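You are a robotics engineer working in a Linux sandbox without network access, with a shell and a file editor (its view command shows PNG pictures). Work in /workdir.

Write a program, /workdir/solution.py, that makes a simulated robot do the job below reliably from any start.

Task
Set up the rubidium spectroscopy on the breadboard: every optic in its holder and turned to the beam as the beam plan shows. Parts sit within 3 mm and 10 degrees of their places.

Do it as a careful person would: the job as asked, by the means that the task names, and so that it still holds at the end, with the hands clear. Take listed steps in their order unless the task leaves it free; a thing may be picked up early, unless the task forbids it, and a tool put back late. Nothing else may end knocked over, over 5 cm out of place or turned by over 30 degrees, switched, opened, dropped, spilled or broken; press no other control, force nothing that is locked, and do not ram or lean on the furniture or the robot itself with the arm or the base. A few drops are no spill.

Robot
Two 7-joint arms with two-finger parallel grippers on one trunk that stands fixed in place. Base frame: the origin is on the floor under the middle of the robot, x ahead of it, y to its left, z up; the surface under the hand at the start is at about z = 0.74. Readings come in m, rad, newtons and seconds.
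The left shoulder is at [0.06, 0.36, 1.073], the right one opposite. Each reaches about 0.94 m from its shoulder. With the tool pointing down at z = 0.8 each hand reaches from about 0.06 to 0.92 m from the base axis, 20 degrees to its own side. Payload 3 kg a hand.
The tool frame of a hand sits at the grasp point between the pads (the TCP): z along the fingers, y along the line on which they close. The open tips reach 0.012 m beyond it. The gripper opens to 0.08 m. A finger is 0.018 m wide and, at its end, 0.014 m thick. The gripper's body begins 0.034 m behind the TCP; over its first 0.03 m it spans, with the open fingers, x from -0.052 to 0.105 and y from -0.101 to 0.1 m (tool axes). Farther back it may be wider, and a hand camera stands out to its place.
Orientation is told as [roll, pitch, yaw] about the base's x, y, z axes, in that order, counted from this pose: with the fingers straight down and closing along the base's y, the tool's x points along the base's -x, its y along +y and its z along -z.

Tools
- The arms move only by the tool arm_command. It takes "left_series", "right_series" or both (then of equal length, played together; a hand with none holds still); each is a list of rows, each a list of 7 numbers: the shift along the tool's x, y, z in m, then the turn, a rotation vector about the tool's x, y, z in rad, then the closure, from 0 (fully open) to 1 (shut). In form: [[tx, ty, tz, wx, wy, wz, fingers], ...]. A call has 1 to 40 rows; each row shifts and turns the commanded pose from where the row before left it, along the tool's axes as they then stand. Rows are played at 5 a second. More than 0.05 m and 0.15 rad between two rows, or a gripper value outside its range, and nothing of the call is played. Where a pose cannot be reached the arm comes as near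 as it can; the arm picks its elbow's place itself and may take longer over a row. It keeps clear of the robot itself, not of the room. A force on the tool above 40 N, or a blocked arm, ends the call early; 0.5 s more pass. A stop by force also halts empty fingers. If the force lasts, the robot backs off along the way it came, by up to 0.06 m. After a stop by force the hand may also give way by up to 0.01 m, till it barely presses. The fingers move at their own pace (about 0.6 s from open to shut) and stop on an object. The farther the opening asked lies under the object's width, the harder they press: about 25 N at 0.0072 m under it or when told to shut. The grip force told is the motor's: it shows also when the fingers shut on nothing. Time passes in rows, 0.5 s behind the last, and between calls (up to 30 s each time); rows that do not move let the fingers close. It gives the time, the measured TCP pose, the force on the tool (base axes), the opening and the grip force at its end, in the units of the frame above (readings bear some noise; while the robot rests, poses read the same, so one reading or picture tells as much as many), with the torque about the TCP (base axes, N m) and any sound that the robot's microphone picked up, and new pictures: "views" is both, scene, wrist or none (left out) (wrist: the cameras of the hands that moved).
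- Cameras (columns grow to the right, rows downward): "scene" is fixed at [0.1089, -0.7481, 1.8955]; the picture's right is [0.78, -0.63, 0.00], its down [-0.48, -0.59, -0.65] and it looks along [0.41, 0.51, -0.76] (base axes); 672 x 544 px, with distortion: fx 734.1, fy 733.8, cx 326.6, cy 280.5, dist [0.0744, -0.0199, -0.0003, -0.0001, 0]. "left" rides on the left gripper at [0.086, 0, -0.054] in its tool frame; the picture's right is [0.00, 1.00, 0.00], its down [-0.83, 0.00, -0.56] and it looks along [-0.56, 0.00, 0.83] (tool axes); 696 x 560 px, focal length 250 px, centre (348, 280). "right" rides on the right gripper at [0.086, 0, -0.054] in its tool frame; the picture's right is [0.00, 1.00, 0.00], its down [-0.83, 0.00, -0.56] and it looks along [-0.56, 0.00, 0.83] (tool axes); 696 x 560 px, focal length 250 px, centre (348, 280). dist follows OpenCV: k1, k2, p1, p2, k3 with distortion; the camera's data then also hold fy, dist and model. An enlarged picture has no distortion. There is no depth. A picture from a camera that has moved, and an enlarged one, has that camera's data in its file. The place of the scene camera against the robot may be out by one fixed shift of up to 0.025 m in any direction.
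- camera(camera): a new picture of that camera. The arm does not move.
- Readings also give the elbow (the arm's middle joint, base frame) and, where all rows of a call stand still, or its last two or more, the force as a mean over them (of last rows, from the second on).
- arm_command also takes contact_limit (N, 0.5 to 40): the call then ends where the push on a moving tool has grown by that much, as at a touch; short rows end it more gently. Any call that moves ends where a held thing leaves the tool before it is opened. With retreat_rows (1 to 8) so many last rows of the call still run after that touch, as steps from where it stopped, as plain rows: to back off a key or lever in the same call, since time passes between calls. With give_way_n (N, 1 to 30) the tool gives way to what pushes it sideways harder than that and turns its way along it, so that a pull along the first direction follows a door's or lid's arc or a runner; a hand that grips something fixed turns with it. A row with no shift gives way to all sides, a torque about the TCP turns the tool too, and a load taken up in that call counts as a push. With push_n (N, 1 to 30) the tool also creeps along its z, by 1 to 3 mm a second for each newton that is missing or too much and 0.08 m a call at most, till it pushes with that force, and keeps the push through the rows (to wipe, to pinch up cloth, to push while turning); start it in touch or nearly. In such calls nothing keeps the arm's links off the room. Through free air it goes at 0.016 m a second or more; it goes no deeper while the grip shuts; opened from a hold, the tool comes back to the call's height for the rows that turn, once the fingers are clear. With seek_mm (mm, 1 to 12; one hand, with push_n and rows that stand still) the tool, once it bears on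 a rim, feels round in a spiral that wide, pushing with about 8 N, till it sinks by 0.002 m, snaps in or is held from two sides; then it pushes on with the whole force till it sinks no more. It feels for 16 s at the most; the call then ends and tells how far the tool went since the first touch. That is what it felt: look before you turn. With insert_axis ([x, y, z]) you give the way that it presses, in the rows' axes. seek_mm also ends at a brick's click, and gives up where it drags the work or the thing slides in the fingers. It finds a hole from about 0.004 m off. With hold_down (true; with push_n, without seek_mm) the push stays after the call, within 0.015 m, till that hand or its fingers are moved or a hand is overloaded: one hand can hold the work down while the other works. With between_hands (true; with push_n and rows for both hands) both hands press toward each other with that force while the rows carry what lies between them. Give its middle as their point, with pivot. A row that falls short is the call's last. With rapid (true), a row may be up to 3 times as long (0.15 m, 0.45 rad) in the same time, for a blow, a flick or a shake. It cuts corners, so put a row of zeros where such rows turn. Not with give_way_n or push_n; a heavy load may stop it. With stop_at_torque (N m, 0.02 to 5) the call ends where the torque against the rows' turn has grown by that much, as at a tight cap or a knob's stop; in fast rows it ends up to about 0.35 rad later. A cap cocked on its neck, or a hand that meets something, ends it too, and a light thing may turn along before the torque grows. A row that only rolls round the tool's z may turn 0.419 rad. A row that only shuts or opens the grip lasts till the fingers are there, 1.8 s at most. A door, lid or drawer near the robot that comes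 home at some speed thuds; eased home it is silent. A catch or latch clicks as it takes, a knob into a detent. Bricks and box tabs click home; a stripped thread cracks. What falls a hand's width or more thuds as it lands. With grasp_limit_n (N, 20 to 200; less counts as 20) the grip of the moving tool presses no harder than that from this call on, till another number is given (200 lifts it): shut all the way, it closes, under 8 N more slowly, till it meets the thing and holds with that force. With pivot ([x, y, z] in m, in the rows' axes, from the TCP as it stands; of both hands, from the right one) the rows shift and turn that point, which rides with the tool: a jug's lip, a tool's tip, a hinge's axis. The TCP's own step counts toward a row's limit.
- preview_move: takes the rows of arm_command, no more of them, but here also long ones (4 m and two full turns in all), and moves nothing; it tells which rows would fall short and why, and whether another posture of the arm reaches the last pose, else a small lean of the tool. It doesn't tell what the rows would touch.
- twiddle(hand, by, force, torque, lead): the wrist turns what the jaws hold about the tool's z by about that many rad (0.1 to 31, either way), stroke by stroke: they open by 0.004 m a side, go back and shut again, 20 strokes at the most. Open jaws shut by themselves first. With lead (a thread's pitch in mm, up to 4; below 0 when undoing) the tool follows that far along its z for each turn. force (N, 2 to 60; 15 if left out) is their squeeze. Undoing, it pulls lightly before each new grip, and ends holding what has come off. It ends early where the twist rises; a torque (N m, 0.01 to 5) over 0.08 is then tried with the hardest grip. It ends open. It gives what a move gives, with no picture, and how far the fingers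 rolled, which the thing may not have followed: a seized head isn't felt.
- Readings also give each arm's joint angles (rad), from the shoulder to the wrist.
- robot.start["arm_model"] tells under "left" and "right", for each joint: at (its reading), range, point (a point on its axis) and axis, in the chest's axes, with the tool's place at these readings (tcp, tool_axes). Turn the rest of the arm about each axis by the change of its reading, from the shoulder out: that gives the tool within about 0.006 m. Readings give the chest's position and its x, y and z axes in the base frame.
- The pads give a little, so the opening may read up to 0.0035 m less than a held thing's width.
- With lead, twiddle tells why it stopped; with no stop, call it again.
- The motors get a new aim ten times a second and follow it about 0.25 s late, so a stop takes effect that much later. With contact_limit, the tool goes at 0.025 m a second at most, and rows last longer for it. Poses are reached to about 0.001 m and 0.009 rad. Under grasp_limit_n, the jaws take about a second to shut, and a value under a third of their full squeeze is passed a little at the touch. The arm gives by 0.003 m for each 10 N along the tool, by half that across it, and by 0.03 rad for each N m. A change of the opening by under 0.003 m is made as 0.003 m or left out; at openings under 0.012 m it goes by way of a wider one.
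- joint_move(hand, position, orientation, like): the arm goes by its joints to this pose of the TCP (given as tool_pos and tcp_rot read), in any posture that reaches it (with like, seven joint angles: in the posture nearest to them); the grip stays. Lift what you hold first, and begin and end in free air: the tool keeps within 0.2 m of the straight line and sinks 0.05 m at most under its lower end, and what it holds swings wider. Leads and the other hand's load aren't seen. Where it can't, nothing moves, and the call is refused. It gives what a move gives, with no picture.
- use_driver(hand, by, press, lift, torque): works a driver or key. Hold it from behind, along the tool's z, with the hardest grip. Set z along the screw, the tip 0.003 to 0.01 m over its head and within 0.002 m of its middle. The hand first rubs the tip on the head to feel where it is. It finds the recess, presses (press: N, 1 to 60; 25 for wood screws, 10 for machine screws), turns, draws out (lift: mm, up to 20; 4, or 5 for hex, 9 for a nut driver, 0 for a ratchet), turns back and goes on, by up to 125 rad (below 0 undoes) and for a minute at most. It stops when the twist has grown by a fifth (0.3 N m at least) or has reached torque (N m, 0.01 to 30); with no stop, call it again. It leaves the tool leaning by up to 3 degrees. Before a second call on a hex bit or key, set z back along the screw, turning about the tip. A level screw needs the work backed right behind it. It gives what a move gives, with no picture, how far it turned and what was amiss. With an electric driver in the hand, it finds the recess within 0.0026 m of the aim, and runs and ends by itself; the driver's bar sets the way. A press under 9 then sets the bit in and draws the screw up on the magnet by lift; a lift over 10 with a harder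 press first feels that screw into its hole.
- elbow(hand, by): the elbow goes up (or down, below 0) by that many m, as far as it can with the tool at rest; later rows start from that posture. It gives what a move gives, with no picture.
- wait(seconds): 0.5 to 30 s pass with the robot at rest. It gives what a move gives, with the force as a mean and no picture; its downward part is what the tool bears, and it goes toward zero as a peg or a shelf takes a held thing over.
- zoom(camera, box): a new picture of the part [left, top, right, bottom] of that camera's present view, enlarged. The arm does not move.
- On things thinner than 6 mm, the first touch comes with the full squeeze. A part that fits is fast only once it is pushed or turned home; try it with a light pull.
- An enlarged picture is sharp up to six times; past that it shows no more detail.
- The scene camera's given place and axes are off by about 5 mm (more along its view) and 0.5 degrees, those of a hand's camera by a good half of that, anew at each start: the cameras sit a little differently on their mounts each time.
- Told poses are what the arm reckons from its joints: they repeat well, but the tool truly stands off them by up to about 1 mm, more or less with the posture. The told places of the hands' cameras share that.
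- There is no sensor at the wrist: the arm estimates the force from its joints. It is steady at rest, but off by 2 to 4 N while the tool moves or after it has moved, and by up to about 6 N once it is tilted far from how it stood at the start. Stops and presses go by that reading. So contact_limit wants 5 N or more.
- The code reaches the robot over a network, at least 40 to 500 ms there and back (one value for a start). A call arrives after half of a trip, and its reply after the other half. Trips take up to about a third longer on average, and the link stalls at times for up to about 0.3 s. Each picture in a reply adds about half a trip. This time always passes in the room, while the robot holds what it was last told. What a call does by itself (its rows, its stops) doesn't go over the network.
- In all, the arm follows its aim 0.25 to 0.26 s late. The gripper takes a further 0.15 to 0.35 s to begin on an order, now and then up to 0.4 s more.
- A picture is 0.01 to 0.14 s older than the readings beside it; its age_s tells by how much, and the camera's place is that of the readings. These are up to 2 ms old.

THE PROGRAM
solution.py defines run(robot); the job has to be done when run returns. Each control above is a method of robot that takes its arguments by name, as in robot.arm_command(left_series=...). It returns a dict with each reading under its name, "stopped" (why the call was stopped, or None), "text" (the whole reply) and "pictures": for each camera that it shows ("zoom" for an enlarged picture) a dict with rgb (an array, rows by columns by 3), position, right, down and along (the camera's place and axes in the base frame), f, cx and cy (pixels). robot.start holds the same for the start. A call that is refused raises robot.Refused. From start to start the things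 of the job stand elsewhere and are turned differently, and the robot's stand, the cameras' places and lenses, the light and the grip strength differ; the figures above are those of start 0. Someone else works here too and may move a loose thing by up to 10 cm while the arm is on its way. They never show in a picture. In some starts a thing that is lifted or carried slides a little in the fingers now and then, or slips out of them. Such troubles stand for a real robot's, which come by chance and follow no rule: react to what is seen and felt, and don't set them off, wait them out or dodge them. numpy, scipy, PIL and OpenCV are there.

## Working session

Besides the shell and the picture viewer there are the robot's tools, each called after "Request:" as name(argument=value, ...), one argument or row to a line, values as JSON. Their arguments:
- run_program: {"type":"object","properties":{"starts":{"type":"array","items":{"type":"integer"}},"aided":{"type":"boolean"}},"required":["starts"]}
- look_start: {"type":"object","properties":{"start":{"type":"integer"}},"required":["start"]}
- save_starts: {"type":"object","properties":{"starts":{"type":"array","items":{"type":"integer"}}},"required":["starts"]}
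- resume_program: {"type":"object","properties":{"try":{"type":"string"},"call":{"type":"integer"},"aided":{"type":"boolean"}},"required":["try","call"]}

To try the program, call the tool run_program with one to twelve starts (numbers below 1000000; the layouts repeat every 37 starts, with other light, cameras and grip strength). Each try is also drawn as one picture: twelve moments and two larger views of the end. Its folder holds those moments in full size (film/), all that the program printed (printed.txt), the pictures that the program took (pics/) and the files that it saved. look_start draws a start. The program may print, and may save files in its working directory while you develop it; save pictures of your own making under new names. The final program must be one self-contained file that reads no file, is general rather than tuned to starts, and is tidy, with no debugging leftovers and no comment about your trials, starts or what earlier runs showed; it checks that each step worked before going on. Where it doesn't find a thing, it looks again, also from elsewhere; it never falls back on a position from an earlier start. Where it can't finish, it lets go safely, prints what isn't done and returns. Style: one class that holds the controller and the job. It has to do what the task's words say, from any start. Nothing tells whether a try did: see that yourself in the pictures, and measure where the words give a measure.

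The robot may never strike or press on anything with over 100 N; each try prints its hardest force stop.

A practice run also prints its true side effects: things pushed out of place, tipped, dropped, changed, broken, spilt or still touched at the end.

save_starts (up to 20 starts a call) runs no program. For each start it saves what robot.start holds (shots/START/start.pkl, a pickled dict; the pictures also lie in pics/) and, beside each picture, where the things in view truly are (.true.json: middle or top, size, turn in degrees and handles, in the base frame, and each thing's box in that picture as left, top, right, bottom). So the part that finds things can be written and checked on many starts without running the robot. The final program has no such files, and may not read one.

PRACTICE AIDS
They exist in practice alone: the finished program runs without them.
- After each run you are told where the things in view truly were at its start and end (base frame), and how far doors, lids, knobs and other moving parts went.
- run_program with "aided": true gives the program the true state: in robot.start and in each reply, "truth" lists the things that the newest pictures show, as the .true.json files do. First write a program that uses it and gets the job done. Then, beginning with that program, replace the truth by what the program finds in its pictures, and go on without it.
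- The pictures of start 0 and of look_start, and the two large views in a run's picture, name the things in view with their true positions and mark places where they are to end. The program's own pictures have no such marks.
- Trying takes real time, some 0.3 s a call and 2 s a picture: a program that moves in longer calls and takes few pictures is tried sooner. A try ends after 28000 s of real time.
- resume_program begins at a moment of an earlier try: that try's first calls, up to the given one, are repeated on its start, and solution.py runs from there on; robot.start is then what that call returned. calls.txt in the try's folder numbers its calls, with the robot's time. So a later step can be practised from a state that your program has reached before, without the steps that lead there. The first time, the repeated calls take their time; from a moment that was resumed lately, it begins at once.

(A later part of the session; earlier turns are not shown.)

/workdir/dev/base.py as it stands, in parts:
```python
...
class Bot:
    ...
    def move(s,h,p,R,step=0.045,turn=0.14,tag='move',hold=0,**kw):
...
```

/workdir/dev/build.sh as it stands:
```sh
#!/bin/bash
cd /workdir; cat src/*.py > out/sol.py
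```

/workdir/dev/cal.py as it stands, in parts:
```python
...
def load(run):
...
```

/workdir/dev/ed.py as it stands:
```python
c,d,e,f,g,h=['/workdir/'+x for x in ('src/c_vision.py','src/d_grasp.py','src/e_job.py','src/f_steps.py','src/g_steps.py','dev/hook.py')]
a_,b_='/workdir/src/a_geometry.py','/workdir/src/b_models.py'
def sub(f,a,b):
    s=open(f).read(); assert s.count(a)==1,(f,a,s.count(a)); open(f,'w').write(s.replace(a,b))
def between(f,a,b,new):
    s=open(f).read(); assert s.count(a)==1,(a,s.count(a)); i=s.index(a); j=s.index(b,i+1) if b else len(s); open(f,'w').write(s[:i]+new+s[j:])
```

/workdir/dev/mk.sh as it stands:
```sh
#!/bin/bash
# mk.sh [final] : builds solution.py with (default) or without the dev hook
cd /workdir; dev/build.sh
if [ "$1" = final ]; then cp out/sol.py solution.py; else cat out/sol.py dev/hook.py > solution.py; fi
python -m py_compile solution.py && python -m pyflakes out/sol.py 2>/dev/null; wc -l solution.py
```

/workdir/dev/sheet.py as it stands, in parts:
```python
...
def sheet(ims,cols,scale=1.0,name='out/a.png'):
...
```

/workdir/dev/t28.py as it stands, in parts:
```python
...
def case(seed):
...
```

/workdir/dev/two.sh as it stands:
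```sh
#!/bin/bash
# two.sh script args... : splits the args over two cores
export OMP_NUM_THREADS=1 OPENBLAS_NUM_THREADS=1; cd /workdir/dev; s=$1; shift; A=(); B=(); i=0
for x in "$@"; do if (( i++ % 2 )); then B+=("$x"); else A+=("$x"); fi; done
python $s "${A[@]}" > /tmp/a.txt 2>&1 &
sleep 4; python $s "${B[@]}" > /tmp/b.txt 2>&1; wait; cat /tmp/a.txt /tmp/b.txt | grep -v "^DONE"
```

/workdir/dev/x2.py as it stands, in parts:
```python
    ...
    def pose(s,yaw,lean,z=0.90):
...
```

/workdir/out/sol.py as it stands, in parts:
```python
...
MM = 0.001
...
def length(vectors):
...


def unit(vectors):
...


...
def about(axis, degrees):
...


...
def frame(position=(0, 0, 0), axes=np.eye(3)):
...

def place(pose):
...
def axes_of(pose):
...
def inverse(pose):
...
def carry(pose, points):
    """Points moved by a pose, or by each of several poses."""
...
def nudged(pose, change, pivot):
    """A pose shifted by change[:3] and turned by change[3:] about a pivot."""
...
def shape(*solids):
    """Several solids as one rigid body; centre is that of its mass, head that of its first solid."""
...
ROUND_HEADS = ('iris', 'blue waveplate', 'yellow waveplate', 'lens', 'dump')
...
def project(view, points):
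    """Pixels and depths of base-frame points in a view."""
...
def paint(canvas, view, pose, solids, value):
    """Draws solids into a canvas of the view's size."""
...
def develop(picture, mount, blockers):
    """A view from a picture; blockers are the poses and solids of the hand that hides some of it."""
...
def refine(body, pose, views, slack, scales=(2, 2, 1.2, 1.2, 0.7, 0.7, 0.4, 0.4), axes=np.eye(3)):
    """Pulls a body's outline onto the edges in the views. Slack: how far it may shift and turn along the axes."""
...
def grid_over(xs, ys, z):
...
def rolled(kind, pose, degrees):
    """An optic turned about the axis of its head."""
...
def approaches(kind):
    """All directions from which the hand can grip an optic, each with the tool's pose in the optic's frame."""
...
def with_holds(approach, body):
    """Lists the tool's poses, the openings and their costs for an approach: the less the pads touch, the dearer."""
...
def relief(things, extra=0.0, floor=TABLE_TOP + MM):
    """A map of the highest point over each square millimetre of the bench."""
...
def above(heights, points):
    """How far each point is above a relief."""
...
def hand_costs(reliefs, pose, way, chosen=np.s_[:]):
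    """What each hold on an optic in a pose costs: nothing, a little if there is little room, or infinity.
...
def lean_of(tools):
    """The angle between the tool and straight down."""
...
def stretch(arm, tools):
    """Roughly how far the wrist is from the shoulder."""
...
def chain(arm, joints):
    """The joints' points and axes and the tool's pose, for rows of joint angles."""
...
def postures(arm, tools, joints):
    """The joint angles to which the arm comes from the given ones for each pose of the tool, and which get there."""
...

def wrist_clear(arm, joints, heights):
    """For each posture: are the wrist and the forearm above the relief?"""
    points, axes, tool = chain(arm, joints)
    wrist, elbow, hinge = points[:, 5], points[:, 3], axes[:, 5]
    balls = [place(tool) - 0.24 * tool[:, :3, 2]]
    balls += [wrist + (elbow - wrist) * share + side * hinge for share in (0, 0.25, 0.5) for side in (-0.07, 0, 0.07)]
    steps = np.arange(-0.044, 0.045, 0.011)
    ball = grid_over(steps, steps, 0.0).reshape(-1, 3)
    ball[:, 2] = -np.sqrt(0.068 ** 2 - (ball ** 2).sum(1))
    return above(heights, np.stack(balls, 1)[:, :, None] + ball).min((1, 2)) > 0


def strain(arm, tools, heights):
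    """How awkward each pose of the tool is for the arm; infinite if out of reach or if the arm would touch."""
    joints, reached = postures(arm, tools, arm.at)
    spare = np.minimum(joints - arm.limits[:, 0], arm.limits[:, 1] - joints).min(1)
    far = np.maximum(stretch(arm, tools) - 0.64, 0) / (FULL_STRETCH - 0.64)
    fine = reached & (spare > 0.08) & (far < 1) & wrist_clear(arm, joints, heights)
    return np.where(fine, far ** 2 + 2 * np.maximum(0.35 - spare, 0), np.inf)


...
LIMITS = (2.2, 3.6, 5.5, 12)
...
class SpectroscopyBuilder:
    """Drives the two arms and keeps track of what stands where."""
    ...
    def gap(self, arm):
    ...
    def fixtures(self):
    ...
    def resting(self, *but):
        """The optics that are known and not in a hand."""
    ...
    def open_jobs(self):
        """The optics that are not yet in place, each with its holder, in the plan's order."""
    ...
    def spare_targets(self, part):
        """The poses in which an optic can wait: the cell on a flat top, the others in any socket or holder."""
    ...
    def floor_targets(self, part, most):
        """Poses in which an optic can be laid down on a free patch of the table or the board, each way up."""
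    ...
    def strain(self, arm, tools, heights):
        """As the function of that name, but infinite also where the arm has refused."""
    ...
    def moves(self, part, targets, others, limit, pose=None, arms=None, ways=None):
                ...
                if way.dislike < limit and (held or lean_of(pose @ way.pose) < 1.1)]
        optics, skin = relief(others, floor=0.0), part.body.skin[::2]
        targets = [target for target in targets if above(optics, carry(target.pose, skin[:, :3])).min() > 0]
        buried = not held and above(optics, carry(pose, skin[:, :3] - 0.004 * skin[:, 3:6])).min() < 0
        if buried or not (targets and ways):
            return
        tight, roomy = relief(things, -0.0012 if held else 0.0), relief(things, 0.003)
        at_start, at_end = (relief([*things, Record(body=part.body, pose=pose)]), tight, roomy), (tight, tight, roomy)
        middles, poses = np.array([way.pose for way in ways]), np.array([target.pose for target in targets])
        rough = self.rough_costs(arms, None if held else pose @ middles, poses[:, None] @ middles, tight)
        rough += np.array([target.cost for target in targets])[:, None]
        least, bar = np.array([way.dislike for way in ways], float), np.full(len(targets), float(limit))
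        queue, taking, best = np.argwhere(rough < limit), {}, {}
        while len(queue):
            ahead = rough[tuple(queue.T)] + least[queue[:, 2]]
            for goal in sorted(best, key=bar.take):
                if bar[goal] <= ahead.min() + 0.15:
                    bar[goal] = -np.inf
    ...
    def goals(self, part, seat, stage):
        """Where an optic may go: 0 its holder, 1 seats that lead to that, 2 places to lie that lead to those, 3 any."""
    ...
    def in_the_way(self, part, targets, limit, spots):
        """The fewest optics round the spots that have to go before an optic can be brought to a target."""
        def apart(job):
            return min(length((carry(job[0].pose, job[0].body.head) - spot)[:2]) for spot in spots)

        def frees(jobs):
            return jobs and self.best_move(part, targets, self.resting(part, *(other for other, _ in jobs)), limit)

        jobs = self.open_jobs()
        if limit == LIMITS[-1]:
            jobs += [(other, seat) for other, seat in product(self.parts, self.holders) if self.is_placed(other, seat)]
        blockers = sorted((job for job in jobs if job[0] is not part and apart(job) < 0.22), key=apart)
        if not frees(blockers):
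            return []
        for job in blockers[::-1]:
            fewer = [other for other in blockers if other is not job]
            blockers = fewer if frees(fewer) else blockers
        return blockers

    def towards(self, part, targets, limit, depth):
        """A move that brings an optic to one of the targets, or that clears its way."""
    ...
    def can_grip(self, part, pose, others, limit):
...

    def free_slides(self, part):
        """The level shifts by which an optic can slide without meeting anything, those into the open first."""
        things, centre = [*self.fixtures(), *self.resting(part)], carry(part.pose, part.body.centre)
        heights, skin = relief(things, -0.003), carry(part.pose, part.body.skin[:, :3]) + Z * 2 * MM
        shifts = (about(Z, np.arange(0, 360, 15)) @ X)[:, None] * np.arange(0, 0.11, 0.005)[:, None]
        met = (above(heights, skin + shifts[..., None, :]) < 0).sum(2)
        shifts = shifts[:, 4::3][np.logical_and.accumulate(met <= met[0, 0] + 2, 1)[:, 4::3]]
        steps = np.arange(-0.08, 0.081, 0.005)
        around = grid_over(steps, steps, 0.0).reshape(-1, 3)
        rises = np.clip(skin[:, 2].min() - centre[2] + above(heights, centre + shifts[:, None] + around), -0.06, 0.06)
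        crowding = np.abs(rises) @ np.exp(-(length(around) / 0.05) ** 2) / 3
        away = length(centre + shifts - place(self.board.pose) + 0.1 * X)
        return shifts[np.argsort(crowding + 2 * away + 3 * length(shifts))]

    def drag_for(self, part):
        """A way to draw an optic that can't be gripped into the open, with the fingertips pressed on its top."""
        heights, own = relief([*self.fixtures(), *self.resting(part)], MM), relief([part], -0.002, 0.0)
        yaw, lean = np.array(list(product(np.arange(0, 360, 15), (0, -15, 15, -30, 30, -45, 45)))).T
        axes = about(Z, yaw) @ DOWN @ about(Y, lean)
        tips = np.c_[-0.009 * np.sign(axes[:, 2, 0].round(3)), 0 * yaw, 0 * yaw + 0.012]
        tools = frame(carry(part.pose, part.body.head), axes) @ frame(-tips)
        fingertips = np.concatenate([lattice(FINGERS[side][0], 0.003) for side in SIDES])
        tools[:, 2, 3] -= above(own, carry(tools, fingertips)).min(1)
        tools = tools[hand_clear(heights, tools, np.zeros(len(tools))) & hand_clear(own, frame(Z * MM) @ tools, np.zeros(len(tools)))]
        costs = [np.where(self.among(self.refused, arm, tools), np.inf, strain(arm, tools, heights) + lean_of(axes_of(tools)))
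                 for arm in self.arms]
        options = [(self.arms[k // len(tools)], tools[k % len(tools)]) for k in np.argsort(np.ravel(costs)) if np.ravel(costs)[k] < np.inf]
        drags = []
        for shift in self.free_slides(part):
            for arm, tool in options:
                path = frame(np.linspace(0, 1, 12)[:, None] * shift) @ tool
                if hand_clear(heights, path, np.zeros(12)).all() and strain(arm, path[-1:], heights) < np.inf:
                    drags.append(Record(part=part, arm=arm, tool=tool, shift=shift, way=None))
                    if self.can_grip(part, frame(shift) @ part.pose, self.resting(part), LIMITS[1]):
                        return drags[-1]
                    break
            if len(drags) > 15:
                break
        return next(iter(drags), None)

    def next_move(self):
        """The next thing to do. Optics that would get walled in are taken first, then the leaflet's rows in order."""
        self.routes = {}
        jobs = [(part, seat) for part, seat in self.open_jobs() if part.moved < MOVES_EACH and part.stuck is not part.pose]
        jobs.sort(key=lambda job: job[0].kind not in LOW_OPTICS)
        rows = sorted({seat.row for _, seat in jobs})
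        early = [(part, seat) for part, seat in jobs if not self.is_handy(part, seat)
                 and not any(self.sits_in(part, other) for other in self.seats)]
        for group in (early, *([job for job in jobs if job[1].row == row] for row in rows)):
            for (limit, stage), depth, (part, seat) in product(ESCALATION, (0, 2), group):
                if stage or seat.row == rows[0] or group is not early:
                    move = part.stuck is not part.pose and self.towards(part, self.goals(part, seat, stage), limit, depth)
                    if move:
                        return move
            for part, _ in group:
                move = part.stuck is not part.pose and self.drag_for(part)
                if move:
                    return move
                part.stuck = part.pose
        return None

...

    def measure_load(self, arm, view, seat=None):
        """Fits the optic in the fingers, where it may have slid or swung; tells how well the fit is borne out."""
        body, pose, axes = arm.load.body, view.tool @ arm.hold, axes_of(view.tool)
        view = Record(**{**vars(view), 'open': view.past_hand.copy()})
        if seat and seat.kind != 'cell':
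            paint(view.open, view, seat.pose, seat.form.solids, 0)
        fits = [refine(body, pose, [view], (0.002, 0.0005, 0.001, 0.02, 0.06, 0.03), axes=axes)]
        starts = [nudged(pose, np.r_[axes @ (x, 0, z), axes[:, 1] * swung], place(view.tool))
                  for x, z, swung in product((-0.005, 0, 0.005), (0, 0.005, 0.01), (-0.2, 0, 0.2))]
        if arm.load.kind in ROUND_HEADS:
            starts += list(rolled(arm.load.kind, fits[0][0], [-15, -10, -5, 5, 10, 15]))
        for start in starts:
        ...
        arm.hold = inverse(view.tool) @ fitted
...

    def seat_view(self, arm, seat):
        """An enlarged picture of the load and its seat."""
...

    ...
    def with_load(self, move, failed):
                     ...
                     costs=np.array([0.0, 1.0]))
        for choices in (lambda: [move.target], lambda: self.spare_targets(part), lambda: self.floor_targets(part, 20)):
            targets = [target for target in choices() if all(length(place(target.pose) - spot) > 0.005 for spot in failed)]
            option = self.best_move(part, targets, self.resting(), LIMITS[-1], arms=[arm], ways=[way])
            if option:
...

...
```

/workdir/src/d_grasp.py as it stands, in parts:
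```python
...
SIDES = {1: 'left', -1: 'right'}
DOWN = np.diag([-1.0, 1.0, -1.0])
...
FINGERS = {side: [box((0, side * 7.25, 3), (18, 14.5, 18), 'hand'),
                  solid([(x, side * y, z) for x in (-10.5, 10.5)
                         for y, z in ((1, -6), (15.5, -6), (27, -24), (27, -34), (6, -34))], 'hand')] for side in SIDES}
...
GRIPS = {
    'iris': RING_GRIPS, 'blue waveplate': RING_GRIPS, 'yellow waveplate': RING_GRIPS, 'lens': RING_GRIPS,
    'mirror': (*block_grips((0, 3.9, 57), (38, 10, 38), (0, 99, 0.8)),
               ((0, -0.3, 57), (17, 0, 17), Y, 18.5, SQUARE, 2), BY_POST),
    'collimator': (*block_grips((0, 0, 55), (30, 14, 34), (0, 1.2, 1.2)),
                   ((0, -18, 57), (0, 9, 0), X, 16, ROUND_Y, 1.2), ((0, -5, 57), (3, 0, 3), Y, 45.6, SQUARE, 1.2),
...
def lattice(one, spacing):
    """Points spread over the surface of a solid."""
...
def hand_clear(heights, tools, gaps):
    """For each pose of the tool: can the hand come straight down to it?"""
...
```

```bash
cd /workdir/dev && cat > t29.py <<'EOF'
from t28 import *
b=case(63); p=b.parts[0]; seat=b.open_jobs()[0][1]
print(b.towards(p,b.goals(p,seat,0),12,0))
ways=[w for w in approaches('cell') if w.width<0.03 and lean_of(p.pose@w.pose)<0.6]
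T=np.array([p.pose@w.pose for w in ways]); h=relief(b.fixtures())
arm=b.arms[1]
s=strain(arm,T,h); j,r=postures(arm,T,arm.at)
for t,x,jj,rr,w in zip(T,s,j,r,wrist_clear(arm,j,h)):
    if stretch(arm,t[None])[0]<0.72: print(vv_(t[:3,2],1),vv_(t[:3,0],1),x,jj.round(2),rr,w,stretch(arm,t[None]))
EOF
python t29.py
```

```text
None
(0.3 0.5 -0.8) (1.0 -0.2 0.2) 0.8793302356827373 [ 0.15  1.4   0.27  0.78  0.29  0.59 -3.06] True True [0.71018343]
(0.3 0.5 -0.8) (-1.0 0.2 -0.2) 0.8632537360962012 [0.2  1.39 0.16 0.77 0.44 0.61 0.03] True True [0.71018343]
(0.3 0.2 -0.9) (1.0 -0.1 0.2) inf [ 0.22  1.48  0.22  0.58 -0.08  0.76 -2.78] True True [0.71829876]
(0.3 0.2 -0.9) (-1.0 0.1 -0.2) inf [0.25 1.47 0.13 0.58 0.04 0.75 0.33] True True [0.71829876]
(0.5 0.2 -0.8) (0.9 -0.2 0.5) inf [ 0.17  1.33  0.22  0.98 -0.41  0.28 -2.47] True False [0.69416527]
(0.5 0.2 -0.8) (-0.9 0.2 -0.5) inf [ 0.25  1.31  0.1   1.   -0.15  0.26  0.53] True False [0.69416527]
(0.5 -0.0 -0.9) (0.9 -0.1 0.5) inf [ 0.24  1.35  0.16  0.85 -0.67  0.52 -2.31] True False [0.7032685]
(0.5 -0.0 -0.9) (-0.9 0.1 -0.5) inf [ 0.29  1.35  0.07  0.87 -0.54  0.49  0.79] True False [0.7032685]
(0.5 -0.3 -0.8) (0.9 0.1 0.5) inf [ 0.33  1.5   0.14  0.54 -0.79  0.83 -2.35] True False [0.71751846]
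(0.5 -0.3 -0.8) (-0.9 -0.1 -0.5) inf [ 0.35  1.49  0.08  0.56 -0.72  0.81  0.78] True False [0.71751846]
```

```bash
cd /workdir/dev && cat > t30.py <<'EOF'
from st import *
ims=[]
for s in (0,3):
    class R: pass
    r=R(); r.start=pickle.load(open(f'/workdir/shots/{s}/start.pkl','rb')); b=SpectroscopyBuilder(r)
    p=r.start['pictures']['scene']; v=develop(p,np.eye(4),[]); k=3
    for arm in b.arms:
        im=cv2.resize(p['rgb'],None,fx=k,fy=k,interpolation=cv2.INTER_CUBIC)
        pts,axes,tool=chain(arm,np.array([r.start[arm.name+'_joint angles']])); w,e,hg=pts[0,5],pts[0,3],axes[0,5]
        def pr(x): 
            q=(project(v,np.array(x))[0]-v.centre)/v.f; r2=q@q; q=q*(1+0.0744*r2-0.0199*r2*r2); return tuple(((q*v.f+v.centre+.5)*k).astype(int))
        for t in np.arange(-0.14,0.141,0.02): cv2.circle(im,pr(w+t*hg),3,(255,0,0) if t>0.001 else (0,0,255),-1)
        u=unit(e-w); n=np.cross(u,hg)
        for off in (-0.05,0.13):
          for a in np.arange(0,6.3,0.2): cv2.circle(im,pr(w+off*hg+0.05*(u*np.cos(a)+n*np.sin(a))),2,(0,255,0),-1)
        cv2.line(im,pr(w),pr(e),(255,255,0),1); cv2.circle(im,pr(place(tool[0])),4,(255,0,255),-1)
        c=np.array(pr(w)); x0,y0=np.clip(c-330,0,np.array(im.shape[1::-1])-660); ims.append(im[y0:y0+660,x0:x0+660])
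sheet(ims,2,name='/workdir/out/a.png')
EOF
python t30.py
```

```text
(no output)
```

View /workdir/out/a.png

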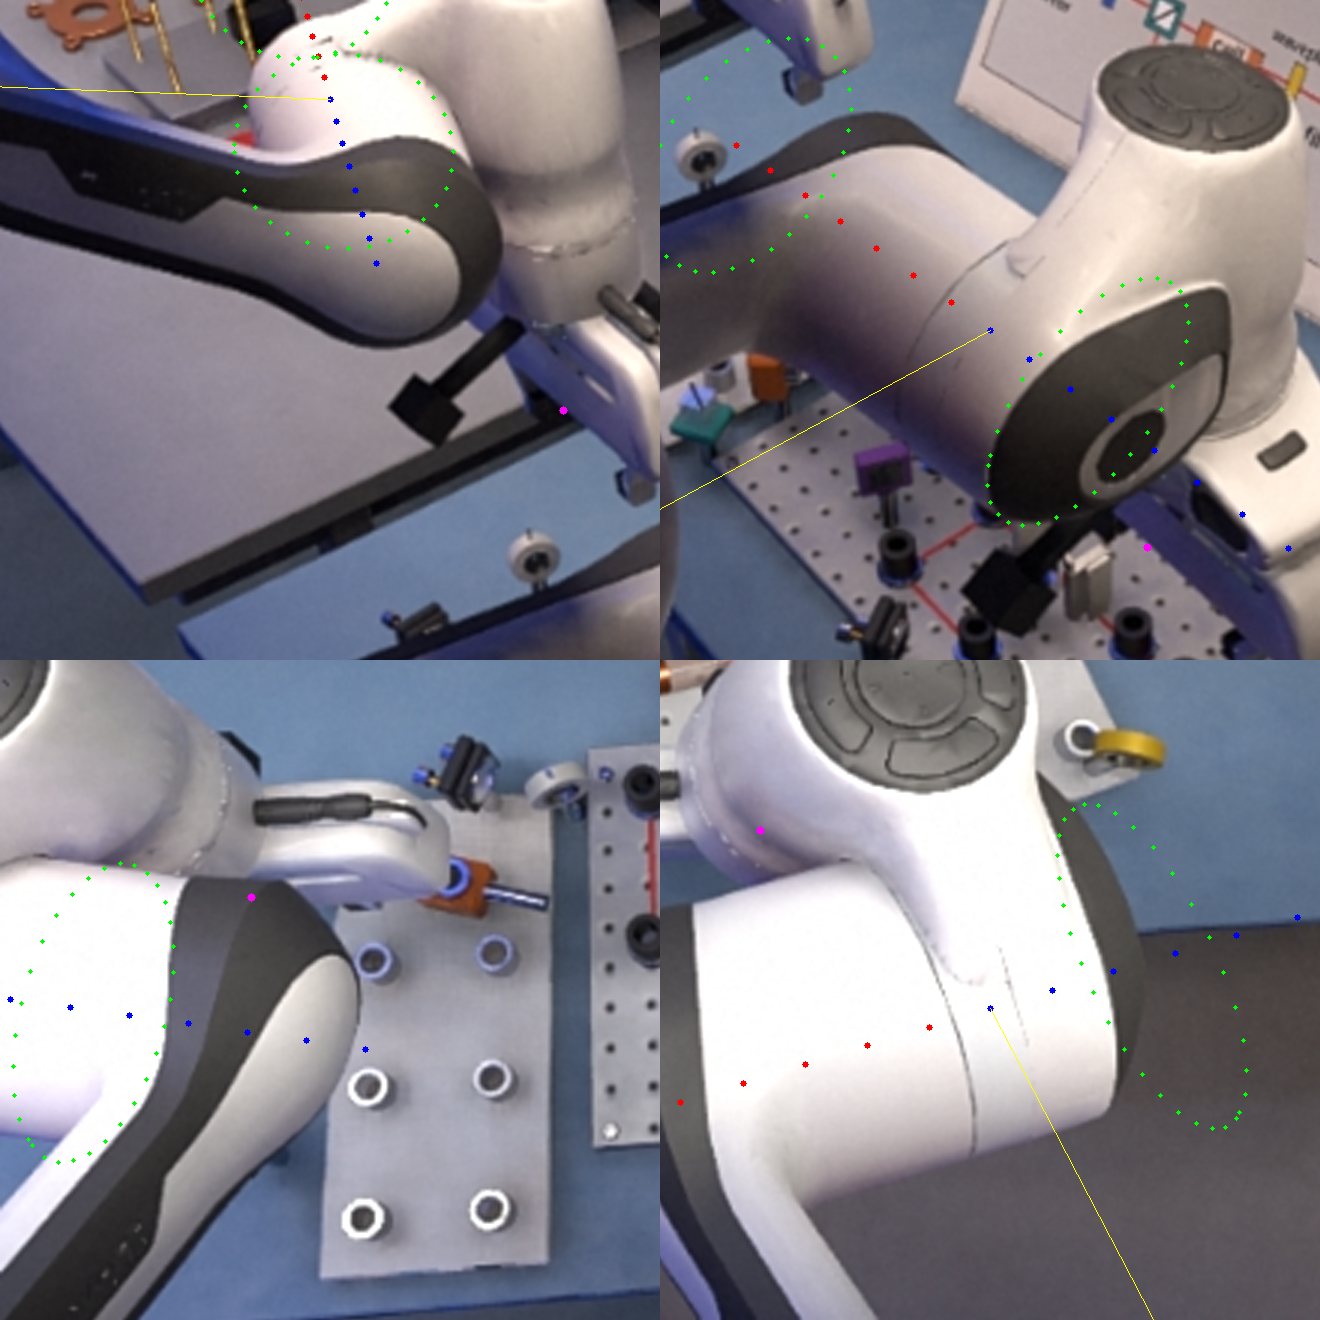

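```bash
cd /workdir/dev && cat > /tmp/p5.py <<'EOF'
from ed import *
between(d,"def wrist_clear(","def strain(",'''def wrist_clear(arm, joints, heights):
    """For each posture: are the wrist and the forearm, which runs on the wrist's inner side, above the relief?"""
    points, axes, tool = chain(arm, joints)
    wrist, elbow, inward = points[:, 5], points[:, 3], -arm.side * axes[:, 5]
    balls = [place(tool) - 0.24 * tool[:, :3, 2]]
    balls += [wrist + (elbow - wrist) * share + inward * aside
              for share, aside in product((0, 0.2, 0.4, 0.6), (-0.015, 0.035, 0.085))]
    steps = np.arange(-0.05, 0.051, 0.01)
    ball = grid_over(steps, steps, 0.0).reshape(-1, 3)
    ball = ball[length(ball) < 0.057]
    ball[:, 2] = -np.sqrt(0.061 ** 2 - (ball ** 2).sum(1))
    return above(heights, np.stack(balls, 1)[:, :, None] + ball).min((1, 2)) > 0


''')
sub(f,"apart(job) < 0.22","apart(job) < 0.3")
EOF
PYTHONPATH=. python /tmp/p5.py; ./two.sh t28.py 016_start14:31 016_start15:30 15 19 63 23 37 41 45 61 91 | cut -c1-900
```

```text
016_start14:31 ok 17 cell>floor:r6.4(w70 l30/30) mirr>floor:l4.1(w38 l40/37) mirr>socket:l3.4(w18 l31/60) coll>HOME:r1.5(w30 l30/30) iris>HOME:l0.1 mirr>HOME:l0.9(w38 l15/15) dump>HOME:r0.6 cube>HOME:l1.7(w34 l0/0) cell>HOME:r0.0 mirr>HOME:l0.9(w38 l0/0) blue>HOME:l2.0(w12 l0/0) yell>HOME:r0.0 filt>HOME:l1.2(w36 l0/0) mirr>HOME:r0.1 mirr>HOME:l0.1 lens>HOME:r0.0 phot>HOME:l0.0 t41
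15 STUCK cell (858.3 2.2) y165 d0.932  t5
63 STUCK cell (870.8 -93.8) y176 d0.911  t5
37 ok cell (907.5 173.2) y25 d0.925 DRAG cell[ 0. 50.] l30 cell>HOME:l2.1(w25 l30/30) t6
45 ok cell (852.2 -18.8) y95 d0.920 cell>HOME:r4.4(w69 l30/0) t4
91 ok cell (865.9 -106.4) y17 d0.903 cell>HOME:r1.0(w25 l30/30) t0
016_start15:30 ok 15 iris>HOME:l1.4(w38 l21/21) cube>socket:l1.9(w34 l0/0) lens>socket:l0.7 mirr>HOME:l0.4 dump>HOME:l0.3 coll>HOME:r2.5(w16 l21/21) cube>HOME:l1.7(w34 l0/0) cell>HOME:r1.3(w25 l15/15) mirr>HOME:l0.1 blue>HOME:l0.0 filt>HOME:l1.1(w36 l15/15) mirr>HOME:r0.1 mirr>HOME:r0.1 lens>HOME:l0.0 phot>HOME:l0.2 t14
19 STUCK cell (861.5 36.6) y112 d0.922  t5
23 ok cell (907.1 159.1) y46 d0.928 DRAG cell[-10. -17.] l30 DRAG cell[ -0. -20.] l30 cell>floor:l7.1(w70 l30/30) cell>HOME:l0.0 t17
41 ok cell (919.7 196.1) y45 d0.932 DRAG cell[-21.  77.] l30 cell>HOME:l1.7(w25 l30/30) t7
61 ok cell (858.0 -36.8) y179 d0.919 DRAG cell[ -5. -19.] l30 cell>HOME:r1.2(w25 l30/30) t7
```

```bash
cd /workdir/dev && cat > t29.py <<'EOF'
from t28 import *
for seed in (63,19,15):
    b=case(seed); p=b.parts[0]; h=relief(b.fixtures()); print(seed,vv_(place(b.board.pose)))
    R=(relief([*b.fixtures(),p]),h,relief(b.fixtures(),0.003))
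    for w in approaches('cell'):
        if lean_of(p.pose@w.pose)>1: continue
        w=with_holds(w,p.body)
        if not len(w.holds): continue
        c=w.costs+hand_costs(R,p.pose,w)
        if not np.isfinite(c.min()): continue
        for arm in b.arms:
            T=p.pose@np.array([w.pose,w.holds[c.argmin()]]); st=stretch(arm,T)
            if st.min()>0.717: continue
            j,r=postures(arm,T,arm.at); pts,ax,_=chain(arm,j)
            print('  ',arm.name,f'w{w.width*1e3:.0f} c{c.min():.1f}',vv_(T[0,:3,2],1),vv_(T[0,:3,0],1),st.round(4),r,wrist_clear(arm,j,h),'wrist',vv_(pts[1,5]-place(b.board.pose)),'in',vv_(-arm.side*ax[1,5],1),'elb z %.3f'%pts[1,3,2])
EOF
python t29.py
```

```text
63 (684.3 -90.2 753.0)
   right w25 c1.9 (0.3 0.2 -0.9) (1.0 -0.1 0.2) [0.7183 0.7155] [ True  True] [ True  True] wrist (48.2 -72.2 174.1) in (-0.3 1.0 0.2) elb z 1.042
   right w25 c2.1 (0.3 0.2 -0.9) (-1.0 0.1 -0.2) [0.7183 0.7013] [ True  True] [ True  True] wrist (31.8 -67.9 174.6) in (-0.2 1.0 0.2) elb z 1.085
   right w25 c0.2 (0.5 -0.0 -0.9) (0.9 -0.1 0.5) [0.7033 0.7058] [ True  True] [False False] wrist (30.5 -55.3 154.4) in (-0.6 0.7 -0.4) elb z 1.058
19 (684.7 9.8 753.0)
   left w25 c1.4 (0.3 -0.7 -0.7) (0.3 -0.7 0.7) [0.7181 0.7143] [ True  True] [ True  True] wrist (37.6 135.8 150.0) in (0.2 -0.7 0.7) elb z 1.026
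   left w70 c4.2 (0.5 -0.1 -0.9) (0.9 -0.1 0.5) [0.7111 0.707 ] [ True  True] [False  True] wrist (14.1 96.9 146.9) in (-0.6 -0.8 -0.3) elb z 1.054
   left w70 c4.8 (0.6 -0.1 -0.8) (0.8 -0.1 0.6) [0.7003 0.6973] [ True  True] [False  True] wrist (11.2 117.3 132.2) in (-0.7 -0.6 -0.5) elb z 1.061
   left w70 c4.2 (0.4 -0.1 -0.9) (0.9 -0.1 0.4) [0.7194 0.7157] [ True  True] [ True  True] wrist (21.6 86.6 159.0) in (-0.5 -0.8 -0.2) elb z 1.031
   left w70 c4.3 (0.6 -0.1 -0.8) (0.8 -0.1 0.6) [0.7047 0.702 ] [ True  True] [False False] wrist (11.2 106.6 137.0) in (-0.6 -0.7 -0.4) elb z 1.058
15 (684.5 110.5 753.0)
   left w25 c0.1 (0.5 -0.1 -0.9) (0.8 -0.2 0.5) [0.7202 0.716 ] [ True  True] [ True  True] wrist (9.3 -32.9 142.3) in (-0.5 -0.8 -0.2) elb z 1.024
   right w70 c5.0 (0.5 0.5 -0.8) (0.5 0.5 0.6) [0.7137 0.7119] [False False] [ True  True] wrist (7.5 -209.0 121.4) in (-0.3 0.9 0.3) elb z 1.026
```

```bash
cd /workdir/dev && cat > /tmp/p6.py <<'EOF'
from ed import *
sub(f,"""        middles, poses = np.array([way.pose for way in ways]), np.array([target.pose for target in targets])
""","""        middles = np.array([way.pose for way in ways]) @ frame(-Z * (0 if held else 0.004))
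        poses = np.array([target.pose for target in targets])
""")
between(f,"    def free_slides(","    def next_move(",'''    def free_slides(self, part):
        """The level shifts by which an optic can slide without meeting anything, those into the open first."""
        things, centre = [*self.fixtures(), *self.resting(part)], carry(part.pose, part.body.centre)
        heights, skin = relief(things, -0.003), carry(part.pose, part.body.skin[:, :3]) + Z * 2 * MM
        directions = about(Z, np.arange(0, 360, 15)) @ X
        if part.kind == 'cell':
            directions = directions[np.abs(directions @ part.pose[:3, 0]) > 0.85]
        shifts = directions[:, None] * np.arange(0, 0.11, 0.005)[:, None]
        met = (above(heights, skin + shifts[..., None, :]) < 0).sum(2)
        shifts = shifts[:, 4::3][np.logical_and.accumulate(met <= met[0, 0] + 2, 1)[:, 4::3]]
        steps = np.arange(-0.08, 0.081, 0.005)
        around = grid_over(steps, steps, 0.0).reshape(-1, 3)
        rises = skin[:, 2].min() - centre[2] + above(heights, centre + shifts[:, None] + around)
        crowding = np.minimum(np.abs(rises), 0.06) @ np.exp(-(length(around) / 0.05) ** 2) / 3
        away = length(centre + shifts - place(self.board.pose) + 0.1 * X)
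        return shifts[np.argsort(crowding + 2 * away + 3 * length(shifts))]

    def presses_on(self, part, heights):
        """The arms and poses with which the shut fingers can press on an optic's top, the easiest first."""
        own = relief([part], -0.002, 0.0)
        yaw, lean = np.array(list(product(np.arange(0, 360, 15), (0, -15, 15, -30, 30, -45, 45)))).T
        axes = about(Z, yaw) @ DOWN @ about(Y, lean)
        tips = np.outer(np.sign(axes[:, 2, 0].round(3)), -0.009 * X) + 0.012 * Z
        tools = frame(carry(part.pose, np.array(GRIPS[part.kind][0][0]) * MM), axes) @ frame(-tips)
        fingertips = np.concatenate([lattice(FINGERS[side][0], 0.003) for side in SIDES])
        tools[:, 2, 3] -= above(own, carry(tools, fingertips)).min(1)
        tools = tools[hand_clear(heights, tools, 0) & hand_clear(own, frame(Z * MM) @ tools, 0)]
        options = [(cost, arm, tool) for arm in self.arms
                   for cost, tool in zip(self.strain(arm, tools, heights) + lean_of(tools), tools) if cost < np.inf]
        return [option[1:] for option in sorted(options, key=lambda option: option[0])]

    def drag_for(self, part):
        """A way to draw an optic that can't be gripped into the open, with the fingertips pressed on its top."""
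        heights = relief([*self.fixtures(), *self.resting(part)], MM)
        presses, drags = self.presses_on(part, heights), []
        for shift in self.free_slides(part):
            for arm, tool in presses:
                path = frame(np.linspace(0, 1, 12)[:, None] * shift) @ tool
                if hand_clear(heights, path, 0).all() and self.strain(arm, path[-1:], heights) < np.inf:
                    drags.append(Record(part=part, arm=arm, tool=tool, shift=shift, way=None))
                    if self.can_grip(part, frame(shift) @ part.pose, self.resting(part), LIMITS[1]):
                        return drags[-1]
                    break
            if len(drags) > 15:
                break
        return next(iter(drags), None)

''')
between(g,"    def measure_load(","    def seat_view(",'''    def load_guesses(self, arm, pose, tool):
        """Poses to which the load may have slid, swung or rolled in the fingers."""
        axes, kind = axes_of(tool), arm.load.kind
        guesses = [nudged(pose, np.r_[axes @ (x, 0, z), axes[:, 1] * swung], place(tool))
                   for x, z, swung in product((-0.005, 0, 0.005), (0, 0.005, 0.01), (-0.2, 0, 0.2))]
        if kind in ROUND_HEADS:
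            guesses += list(rolled(kind, pose, [-15, -10, -5, 5, 10, 15]))
        if kind == 'cell' and self.gap(arm) > 0.06:
            guesses += list(pose @ frame(axes=about(Z, [-30, -20, -10, -5, 5, 10, 20, 30])))
        return guesses

    def measure_load(self, arm, view, seat=None):
        """Fits the optic in the fingers anew; tells how well the fit is borne out."""
        kind, body, pose, axes = arm.load.kind, arm.load.body, view.tool @ arm.hold, axes_of(view.tool)
        view = Record(**{**vars(view), 'open': view.past_hand.copy()})
        if seat and seat.kind != 'cell':
            paint(view.open, view, seat.pose, seat.form.solids, 0)
        fits = [refine(body, pose, [view], (0.002, 0.0005, 0.001, 0.02, 0.06, 0.03), axes=axes)]
        for guess in self.load_guesses(arm, fits[0][0], view.tool):
            fitted, support = refine(body, guess, [view], (0.004, 0.0005, 0.004, 0.02, 0.2, 0.03), axes=axes)
            fits.append((fitted, support - (0.07 if seat else 0.04)))
        fitted, support = max(fits, key=lambda fit: fit[1])
        eye = carry(inverse(pose), place(view.pose))
        post_hidden = (np.abs(eye[:2]) < eye[2] * np.array([0.39, 0.21])).all()
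        if kind in ROUND_HEADS and post_hidden:
            up = pose[:3, 2] @ axes_of(fitted)
            fitted = rolled(kind, fitted, np.degrees(np.arctan2(up[0], up[2])))
        arm.hold = inverse(view.tool) @ fitted
        return support

''')
sub(g,"""        for choices in (lambda: [move.target], lambda: self.spare_targets(part), lambda: self.floor_targets(part, 20)):
            targets = [target for target in choices() if all(length(place(target.pose) - spot) > 0.005 for spot in failed)]
""","""        choices = (lambda: [move.target], lambda: self.spare_targets(part) if len(failed) < 2 else [],
                   lambda: self.floor_targets(part, 20), lambda: self.spare_targets(part))
        for choice in choices:
            targets = [one for one in choice() if all(length(place(one.pose) - spot) > 0.005 for spot in failed)]
""")
EOF
PYTHONPATH=. python /tmp/p6.py; grep -n "def hand_clear" -A 10 ../src/d_grasp.py;  ./two.sh t28.py 15 19 63 23 37 41 45 61 91 016_start14:31 | cut -c1-300
```

```text
144:def hand_clear(heights, tools, gaps):
145-    """For each pose of the tool: can the hand come straight down to it?"""
146-    clear = np.ones(len(tools), bool)
147-    spread = np.reshape(gaps, (-1, 1)) / 2 * tools[:, :3, 1]
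148-    moves = np.concatenate([tools[:, :3], spread[..., None]], 2).astype(np.float32)
149-    for batch in hand_points():
150-        if clear.any():
151-            clear[clear] = above(heights, np.swapaxes(moves[clear] @ batch, 1, 2)).min(1) > 0
152-    return clear
153-
154-
15 ok cell (858.3 2.2) y165 d0.932 DRAG cell[ 14. -14.] l45 DRAG cell[-17.  10.] l45 cell>HOME:l1.7(w25 l30/30) t10
63 ok cell (870.8 -93.8) y176 d0.911 cell>HOME:r3.2(w25 l21/15) t3
37 STUCK cell (907.5 173.2) y25 d0.925  t5
45 ok cell (852.2 -18.8) y95 d0.920 cell>HOME:r4.3(w69 l30/0) t4
91 ok cell (865.9 -106.4) y17 d0.903 cell>HOME:r0.9(w25 l30/30) t0
19 ok cell (861.5 36.6) y112 d0.922 cell>HOME:l3.7(w25 l45/45) t4
23 ok cell (907.1 159.1) y46 d0.928 DRAG cell[-10. -17.] l30 DRAG cell[ 5. 19.] l30 cell>floor:l6.9(w70 l25/25) cell>HOME:l0.0 t17
41 ok cell (919.7 196.1) y45 d0.932 cell>floor:l7.2(w70 l30/30) cell>HOME:l0.0 t4
61 ok cell (858.0 -36.8) y179 d0.919 cell>HOME:r1.4(w25 l30/30) t0
016_start14:31 ok 17 cell>floor:r6.2(w70 l30/30) mirr>floor:l4.1(w38 l40/37) mirr>socket:l3.4(w18 l31/60) coll>HOME:r1.5(w30 l30/30) iris>HOME:l0.1 mirr>HOME:l0.9(w38 l15/15) dump>HOME:r0.6 cube>HOME:l1.7(w34 l0/0) cell>HOME:r0.0 mirr>HOME:l0.9(w38 l0/0) blue>HOME:l2.0(w12 l0/0) yell>HOME:r0.0 filt>
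```

```bash
cd /workdir && dev/mk.sh && cp solution.py out/v018.py
```

```text
2049 solution.py
```

Request:
run_program(
  starts=[8,13,14,15],
  aided=true,
)

```text
start 8: the program ran to its end; ended at 1560 s after 686 calls; force stops 1, the hardest at 40 N; side effects: sp mirror1 on the floor; picture: runs/018_start8/film.png
truly, at the start (base frame, m): rubidium vapour cell middle [0.838, -0.075, 0.76], turned 12.0 degrees; blue waveplate middle [0.641, 0.439, 0.746], turned 153.0 degrees; mirror mount middle [0.601, 0.063, 0.791], turned 94.0 degrees; orange photodiode middle [0.642, 0.2, 0.785], turned -72.0 degrees; white iris middle [0.592, 0.274, 0.789], turned -22.0 degrees; mirror mount middle [0.831, 0.12, 0.778], turned -153.0 degrees; purple filter holder middle [0.83, -0.019, 0.777], turned 109.0 degrees; splitter cube middle [0.71, 0.092, 0.786], turned -24.0 degrees; green lens holder middle [0.841, -0.261, 0.778], turned -55.0 degrees; mirror mount middle [0.526, -0.205, 0.778], turned -106.0 degrees; red beam collimator middle [0.63, -0.137, 0.789], turned -96.0 degrees; yellow waveplate middle [0.745, -0.148, 0.791], turned 116.0 degrees; mirror mount middle [0.511, -0.058, 0.778], turned -26.0 degrees; beam dump middle [0.634, -0.03, 0.787], turned -142.0 degrees; post stand middle [0.684, 0.314, 0.755], turned -95.0 degrees
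truly, at the end (base frame, m): rubidium vapour cell middle [0.686, -0.048, 0.816], turned 90.0 degrees; blue waveplate middle [0.685, 0.085, 0.797], turned -180.0 degrees; mirror mount middle [0.679, 0.151, 0.797], turned 45.0 degrees; orange photodiode middle [0.607, -0.144, 0.804], turned -180.0 degrees; white iris middle [0.78, 0.075, 0.797], turned 0.0 degrees; mirror mount middle [0.785, 0.151, 0.797], turned -44.0 degrees; purple filter holder middle [0.685, -0.17, 0.796], turned 0.0 degrees; splitter cube middle [0.685, 0.025, 0.792], turned 90.0 degrees; green lens holder middle [0.607, -0.06, 0.797], turned 0.0 degrees; mirror mount middle [0.121, -0.235, 0.038], turned -57.0 degrees; red beam collimator middle [0.78, -0.035, 0.795], turned -179.0 degrees; yellow waveplate middle [0.685, -0.12, 0.797], turned 179.0 degrees; mirror mount middle [0.601, 0.031, 0.797], turned 45.0 degrees; beam dump middle [0.742, 0.025, 0.793], turned -90.0 degrees
Not in place: mirror
calls 686 pics 233 clock 1559.3 real 2133 MB 609

start 13: the program ran to its end; ended at 1146 s after 644 calls; force stops 0; side effects: sp detector on the floor; picture: runs/018_start13/film.png
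truly, at the start (base frame, m): rubidium vapour cell middle [0.805, -0.067, 0.753], turned -133.0 degrees; blue waveplate middle [0.624, 0.538, 0.778], turned 7.0 degrees; mirror mount middle [0.621, 0.323, 0.791], turned 142.0 degrees; orange photodiode middle [0.499, 0.369, 0.785], turned 50.0 degrees; white iris middle [0.505, 0.074, 0.778], turned -147.0 degrees; mirror mount middle [0.779, 0.503, 0.789], turned -13.0 degrees; purple filter holder middle [0.582, 0.148, 0.79], turned -21.0 degrees; splitter cube middle [0.668, 0.205, 0.786], turned -73.0 degrees; green lens holder middle [0.523, -0.296, 0.778], turned -171.0 degrees; mirror mount middle [0.439, -0.209, 0.778], turned -89.0 degrees; red beam collimator middle [0.688, 0.078, 0.789], turned -173.0 degrees; yellow waveplate middle [0.604, 0.062, 0.791], turned -22.0 degrees; mirror mount middle [0.756, 0.117, 0.791], turned 12.0 degrees; beam dump middle [0.548, -0.173, 0.785], turned -136.0 degrees; post stand middle [0.6, -0.196, 0.755], turned -89.0 degrees; spectroscopy leaflet middle [0.955, -0.175, 0.873], turned -93.0 degrees
truly, at the end (base frame, m): rubidium vapour cell middle [0.635, 0.102, 0.816], turned -90.0 degrees; blue waveplate middle [0.635, 0.235, 0.797], turned 0.0 degrees; mirror mount middle [0.736, 0.301, 0.797], turned -45.0 degrees; orange photodiode middle [0.373, 0.668, 0.016], turned 117.0 degrees; white iris middle [0.73, 0.225, 0.797], turned 180.0 degrees; mirror mount middle [0.629, 0.301, 0.797], turned 45.0 degrees; purple filter holder middle [0.635, -0.02, 0.796], turned 179.0 degrees; splitter cube middle [0.635, 0.175, 0.792], turned -90.0 degrees; green lens holder middle [0.557, 0.09, 0.797], turned 180.0 degrees; mirror mount middle [0.635, -0.083, 0.797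], turned 179.0 degrees; red beam collimator middle [0.73, 0.115, 0.795], turned 180.0 degrees; yellow waveplate middle [0.635, 0.03, 0.797], turned 0.0 degrees; mirror mount middle [0.551, 0.181, 0.797], turned 45.0 degrees; beam dump middle [0.692, 0.175, 0.793], turned -89.0 degrees
Not in place: photodiode
calls 644 pics 213 clock 1146.1 real 1571 MB 585

start 14: the program ran to its end; ended at 932 s after 508 calls; force stops 0; side effects: none; picture: runs/018_start14/film.png
truly, at the start (base frame, m): rubidium vapour cell middle [0.863, -0.032, 0.752], turned 79.0 degrees; blue waveplate middle [0.696, 0.247, 0.778], turned -147.0 degrees; mirror mount middle [0.847, 0.209, 0.778], turned 28.0 degrees; orange photodiode middle [0.743, 0.307, 0.796], turned -52.0 degrees; white iris middle [0.605, 0.44, 0.778], turned -94.0 degrees; mirror mount middle [0.539, 0.427, 0.778], turned -63.0 degrees; purple filter holder middle [0.665, 0.161, 0.79], turned -156.0 degrees; splitter cube middle [0.72, 0.454, 0.773], turned -161.0 degrees; green lens holder middle [0.774, -0.251, 0.789], turned 8.0 degrees; mirror mount middle [0.759, -0.357, 0.789], turned -138.0 degrees; red beam collimator middle [0.759, -0.034, 0.789], turned 22.0 degrees; yellow waveplate middle [0.679, -0.427, 0.778], turned 90.0 degrees; mirror mount middle [0.532, -0.164, 0.765], turned 0.0 degrees; beam dump middle [0.841, -0.321, 0.774], turned -118.0 degrees; post stand middle [0.658, -0.291, 0.755], turned -95.0 degrees; post stand middle [0.657, 0.321, 0.755], turned -92.0 degrees
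truly, at the end (base frame, m): rubidium vapour cell middle [0.685, 0.002, 0.816], turned -90.0 degrees; blue waveplate middle [0.685, 0.135, 0.797], turned -179.0 degrees; mirror mount middle [0.785, 0.201, 0.797], turned -45.0 degrees; orange photodiode middle [0.607, -0.094, 0.804], turned 180.0 degrees; white iris middle [0.78, 0.125, 0.797], turned -180.0 degrees; mirror mount middle [0.679, 0.201, 0.797], turned 45.0 degrees; purple filter holder middle [0.685, -0.12, 0.796], turned 178.0 degrees; splitter cube middle [0.685, 0.075, 0.792], turned 90.0 degrees; green lens holder middle [0.607, -0.01, 0.797], turned -180.0 degrees; mirror mount middle [0.685, -0.183, 0.797], turned 180.0 degrees; red beam collimator middle [0.78, 0.015, 0.795], turned -180.0 degrees; yellow waveplate middle [0.685, -0.07, 0.797], turned 0.0 degrees; mirror mount middle [0.601, 0.081, 0.797], turned 45.0 degrees; beam dump middle [0.742, 0.076, 0.793], turned -90.0 degrees
All optics are in place.
calls 508 pics 155 clock 931.9 real 1276 MB 431

start 15: the program ran to its end; ended at 825 s after 469 calls; force stops 0; side effects: none; picture: runs/018_start15/film.png
truly, at the start (base frame, m): rubidium vapour cell middle [0.554, -0.277, 0.752], turned -79.0 degrees; blue waveplate middle [0.581, 0.176, 0.778], turned -97.0 degrees; mirror mount middle [0.672, 0.033, 0.791], turned -142.0 degrees; orange photodiode middle [0.66, 0.187, 0.798], turned -172.0 degrees; white iris middle [0.88, 0.215, 0.778], turned -166.0 degrees; mirror mount middle [0.581, 0.283, 0.778], turned -30.0 degrees; purple filter holder middle [0.622, 0.366, 0.788], turned 55.0 degrees; splitter cube middle [0.705, 0.128, 0.786], turned 119.0 degrees; green lens holder middle [0.797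, 0.015, 0.791], turned 143.0 degrees; mirror mount middle [0.79, -0.277, 0.789], turned 131.0 degrees; red beam collimator middle [0.764, -0.169, 0.789], turned 153.0 degrees; yellow waveplate middle [0.918, -0.191, 0.778], turned -71.0 degrees; mirror mount middle [0.605, -0.408, 0.778], turned -127.0 degrees; beam dump middle [0.693, -0.135, 0.787], turned -137.0 degrees; post stand middle [0.725, -0.312, 0.755], turned -90.0 degrees; post stand middle [0.712, 0.367, 0.755], turned -91.0 degrees
truly, at the end (base frame, m): rubidium vapour cell middle [0.735, 0.001, 0.816], turned 90.0 degrees; blue waveplate middle [0.735, 0.135, 0.797], turned 0.0 degrees; mirror mount middle [0.836, 0.201, 0.797], turned -45.0 degrees; orange photodiode middle [0.657, -0.094, 0.804], turned 180.0 degrees; white iris middle [0.83, 0.125, 0.797], turned -179.0 degrees; mirror mount middle [0.729, 0.201, 0.797], turned 44.0 degrees; purple filter holder middle [0.735, -0.12, 0.796], turned 0.0 degrees; splitter cube middle [0.735, 0.075, 0.792], turned -91.0 degrees; green lens holder middle [0.657, -0.01, 0.797], turned 0.0 degrees; mirror mount middle [0.651, 0.081, 0.797], turned 45.0 degrees; red beam collimator middle [0.83, 0.015, 0.795], turned 180.0 degrees; yellow waveplate middle [0.735, -0.07, 0.797], turned 1.0 degrees; mirror mount middle [0.735, -0.183, 0.797], turned 179.0 degrees; beam dump middle [0.792, 0.075, 0.793], turned -90.0 degrees
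All optics are in place.
calls 469 pics 140 clock 824.9 real 1165 MB 431
```

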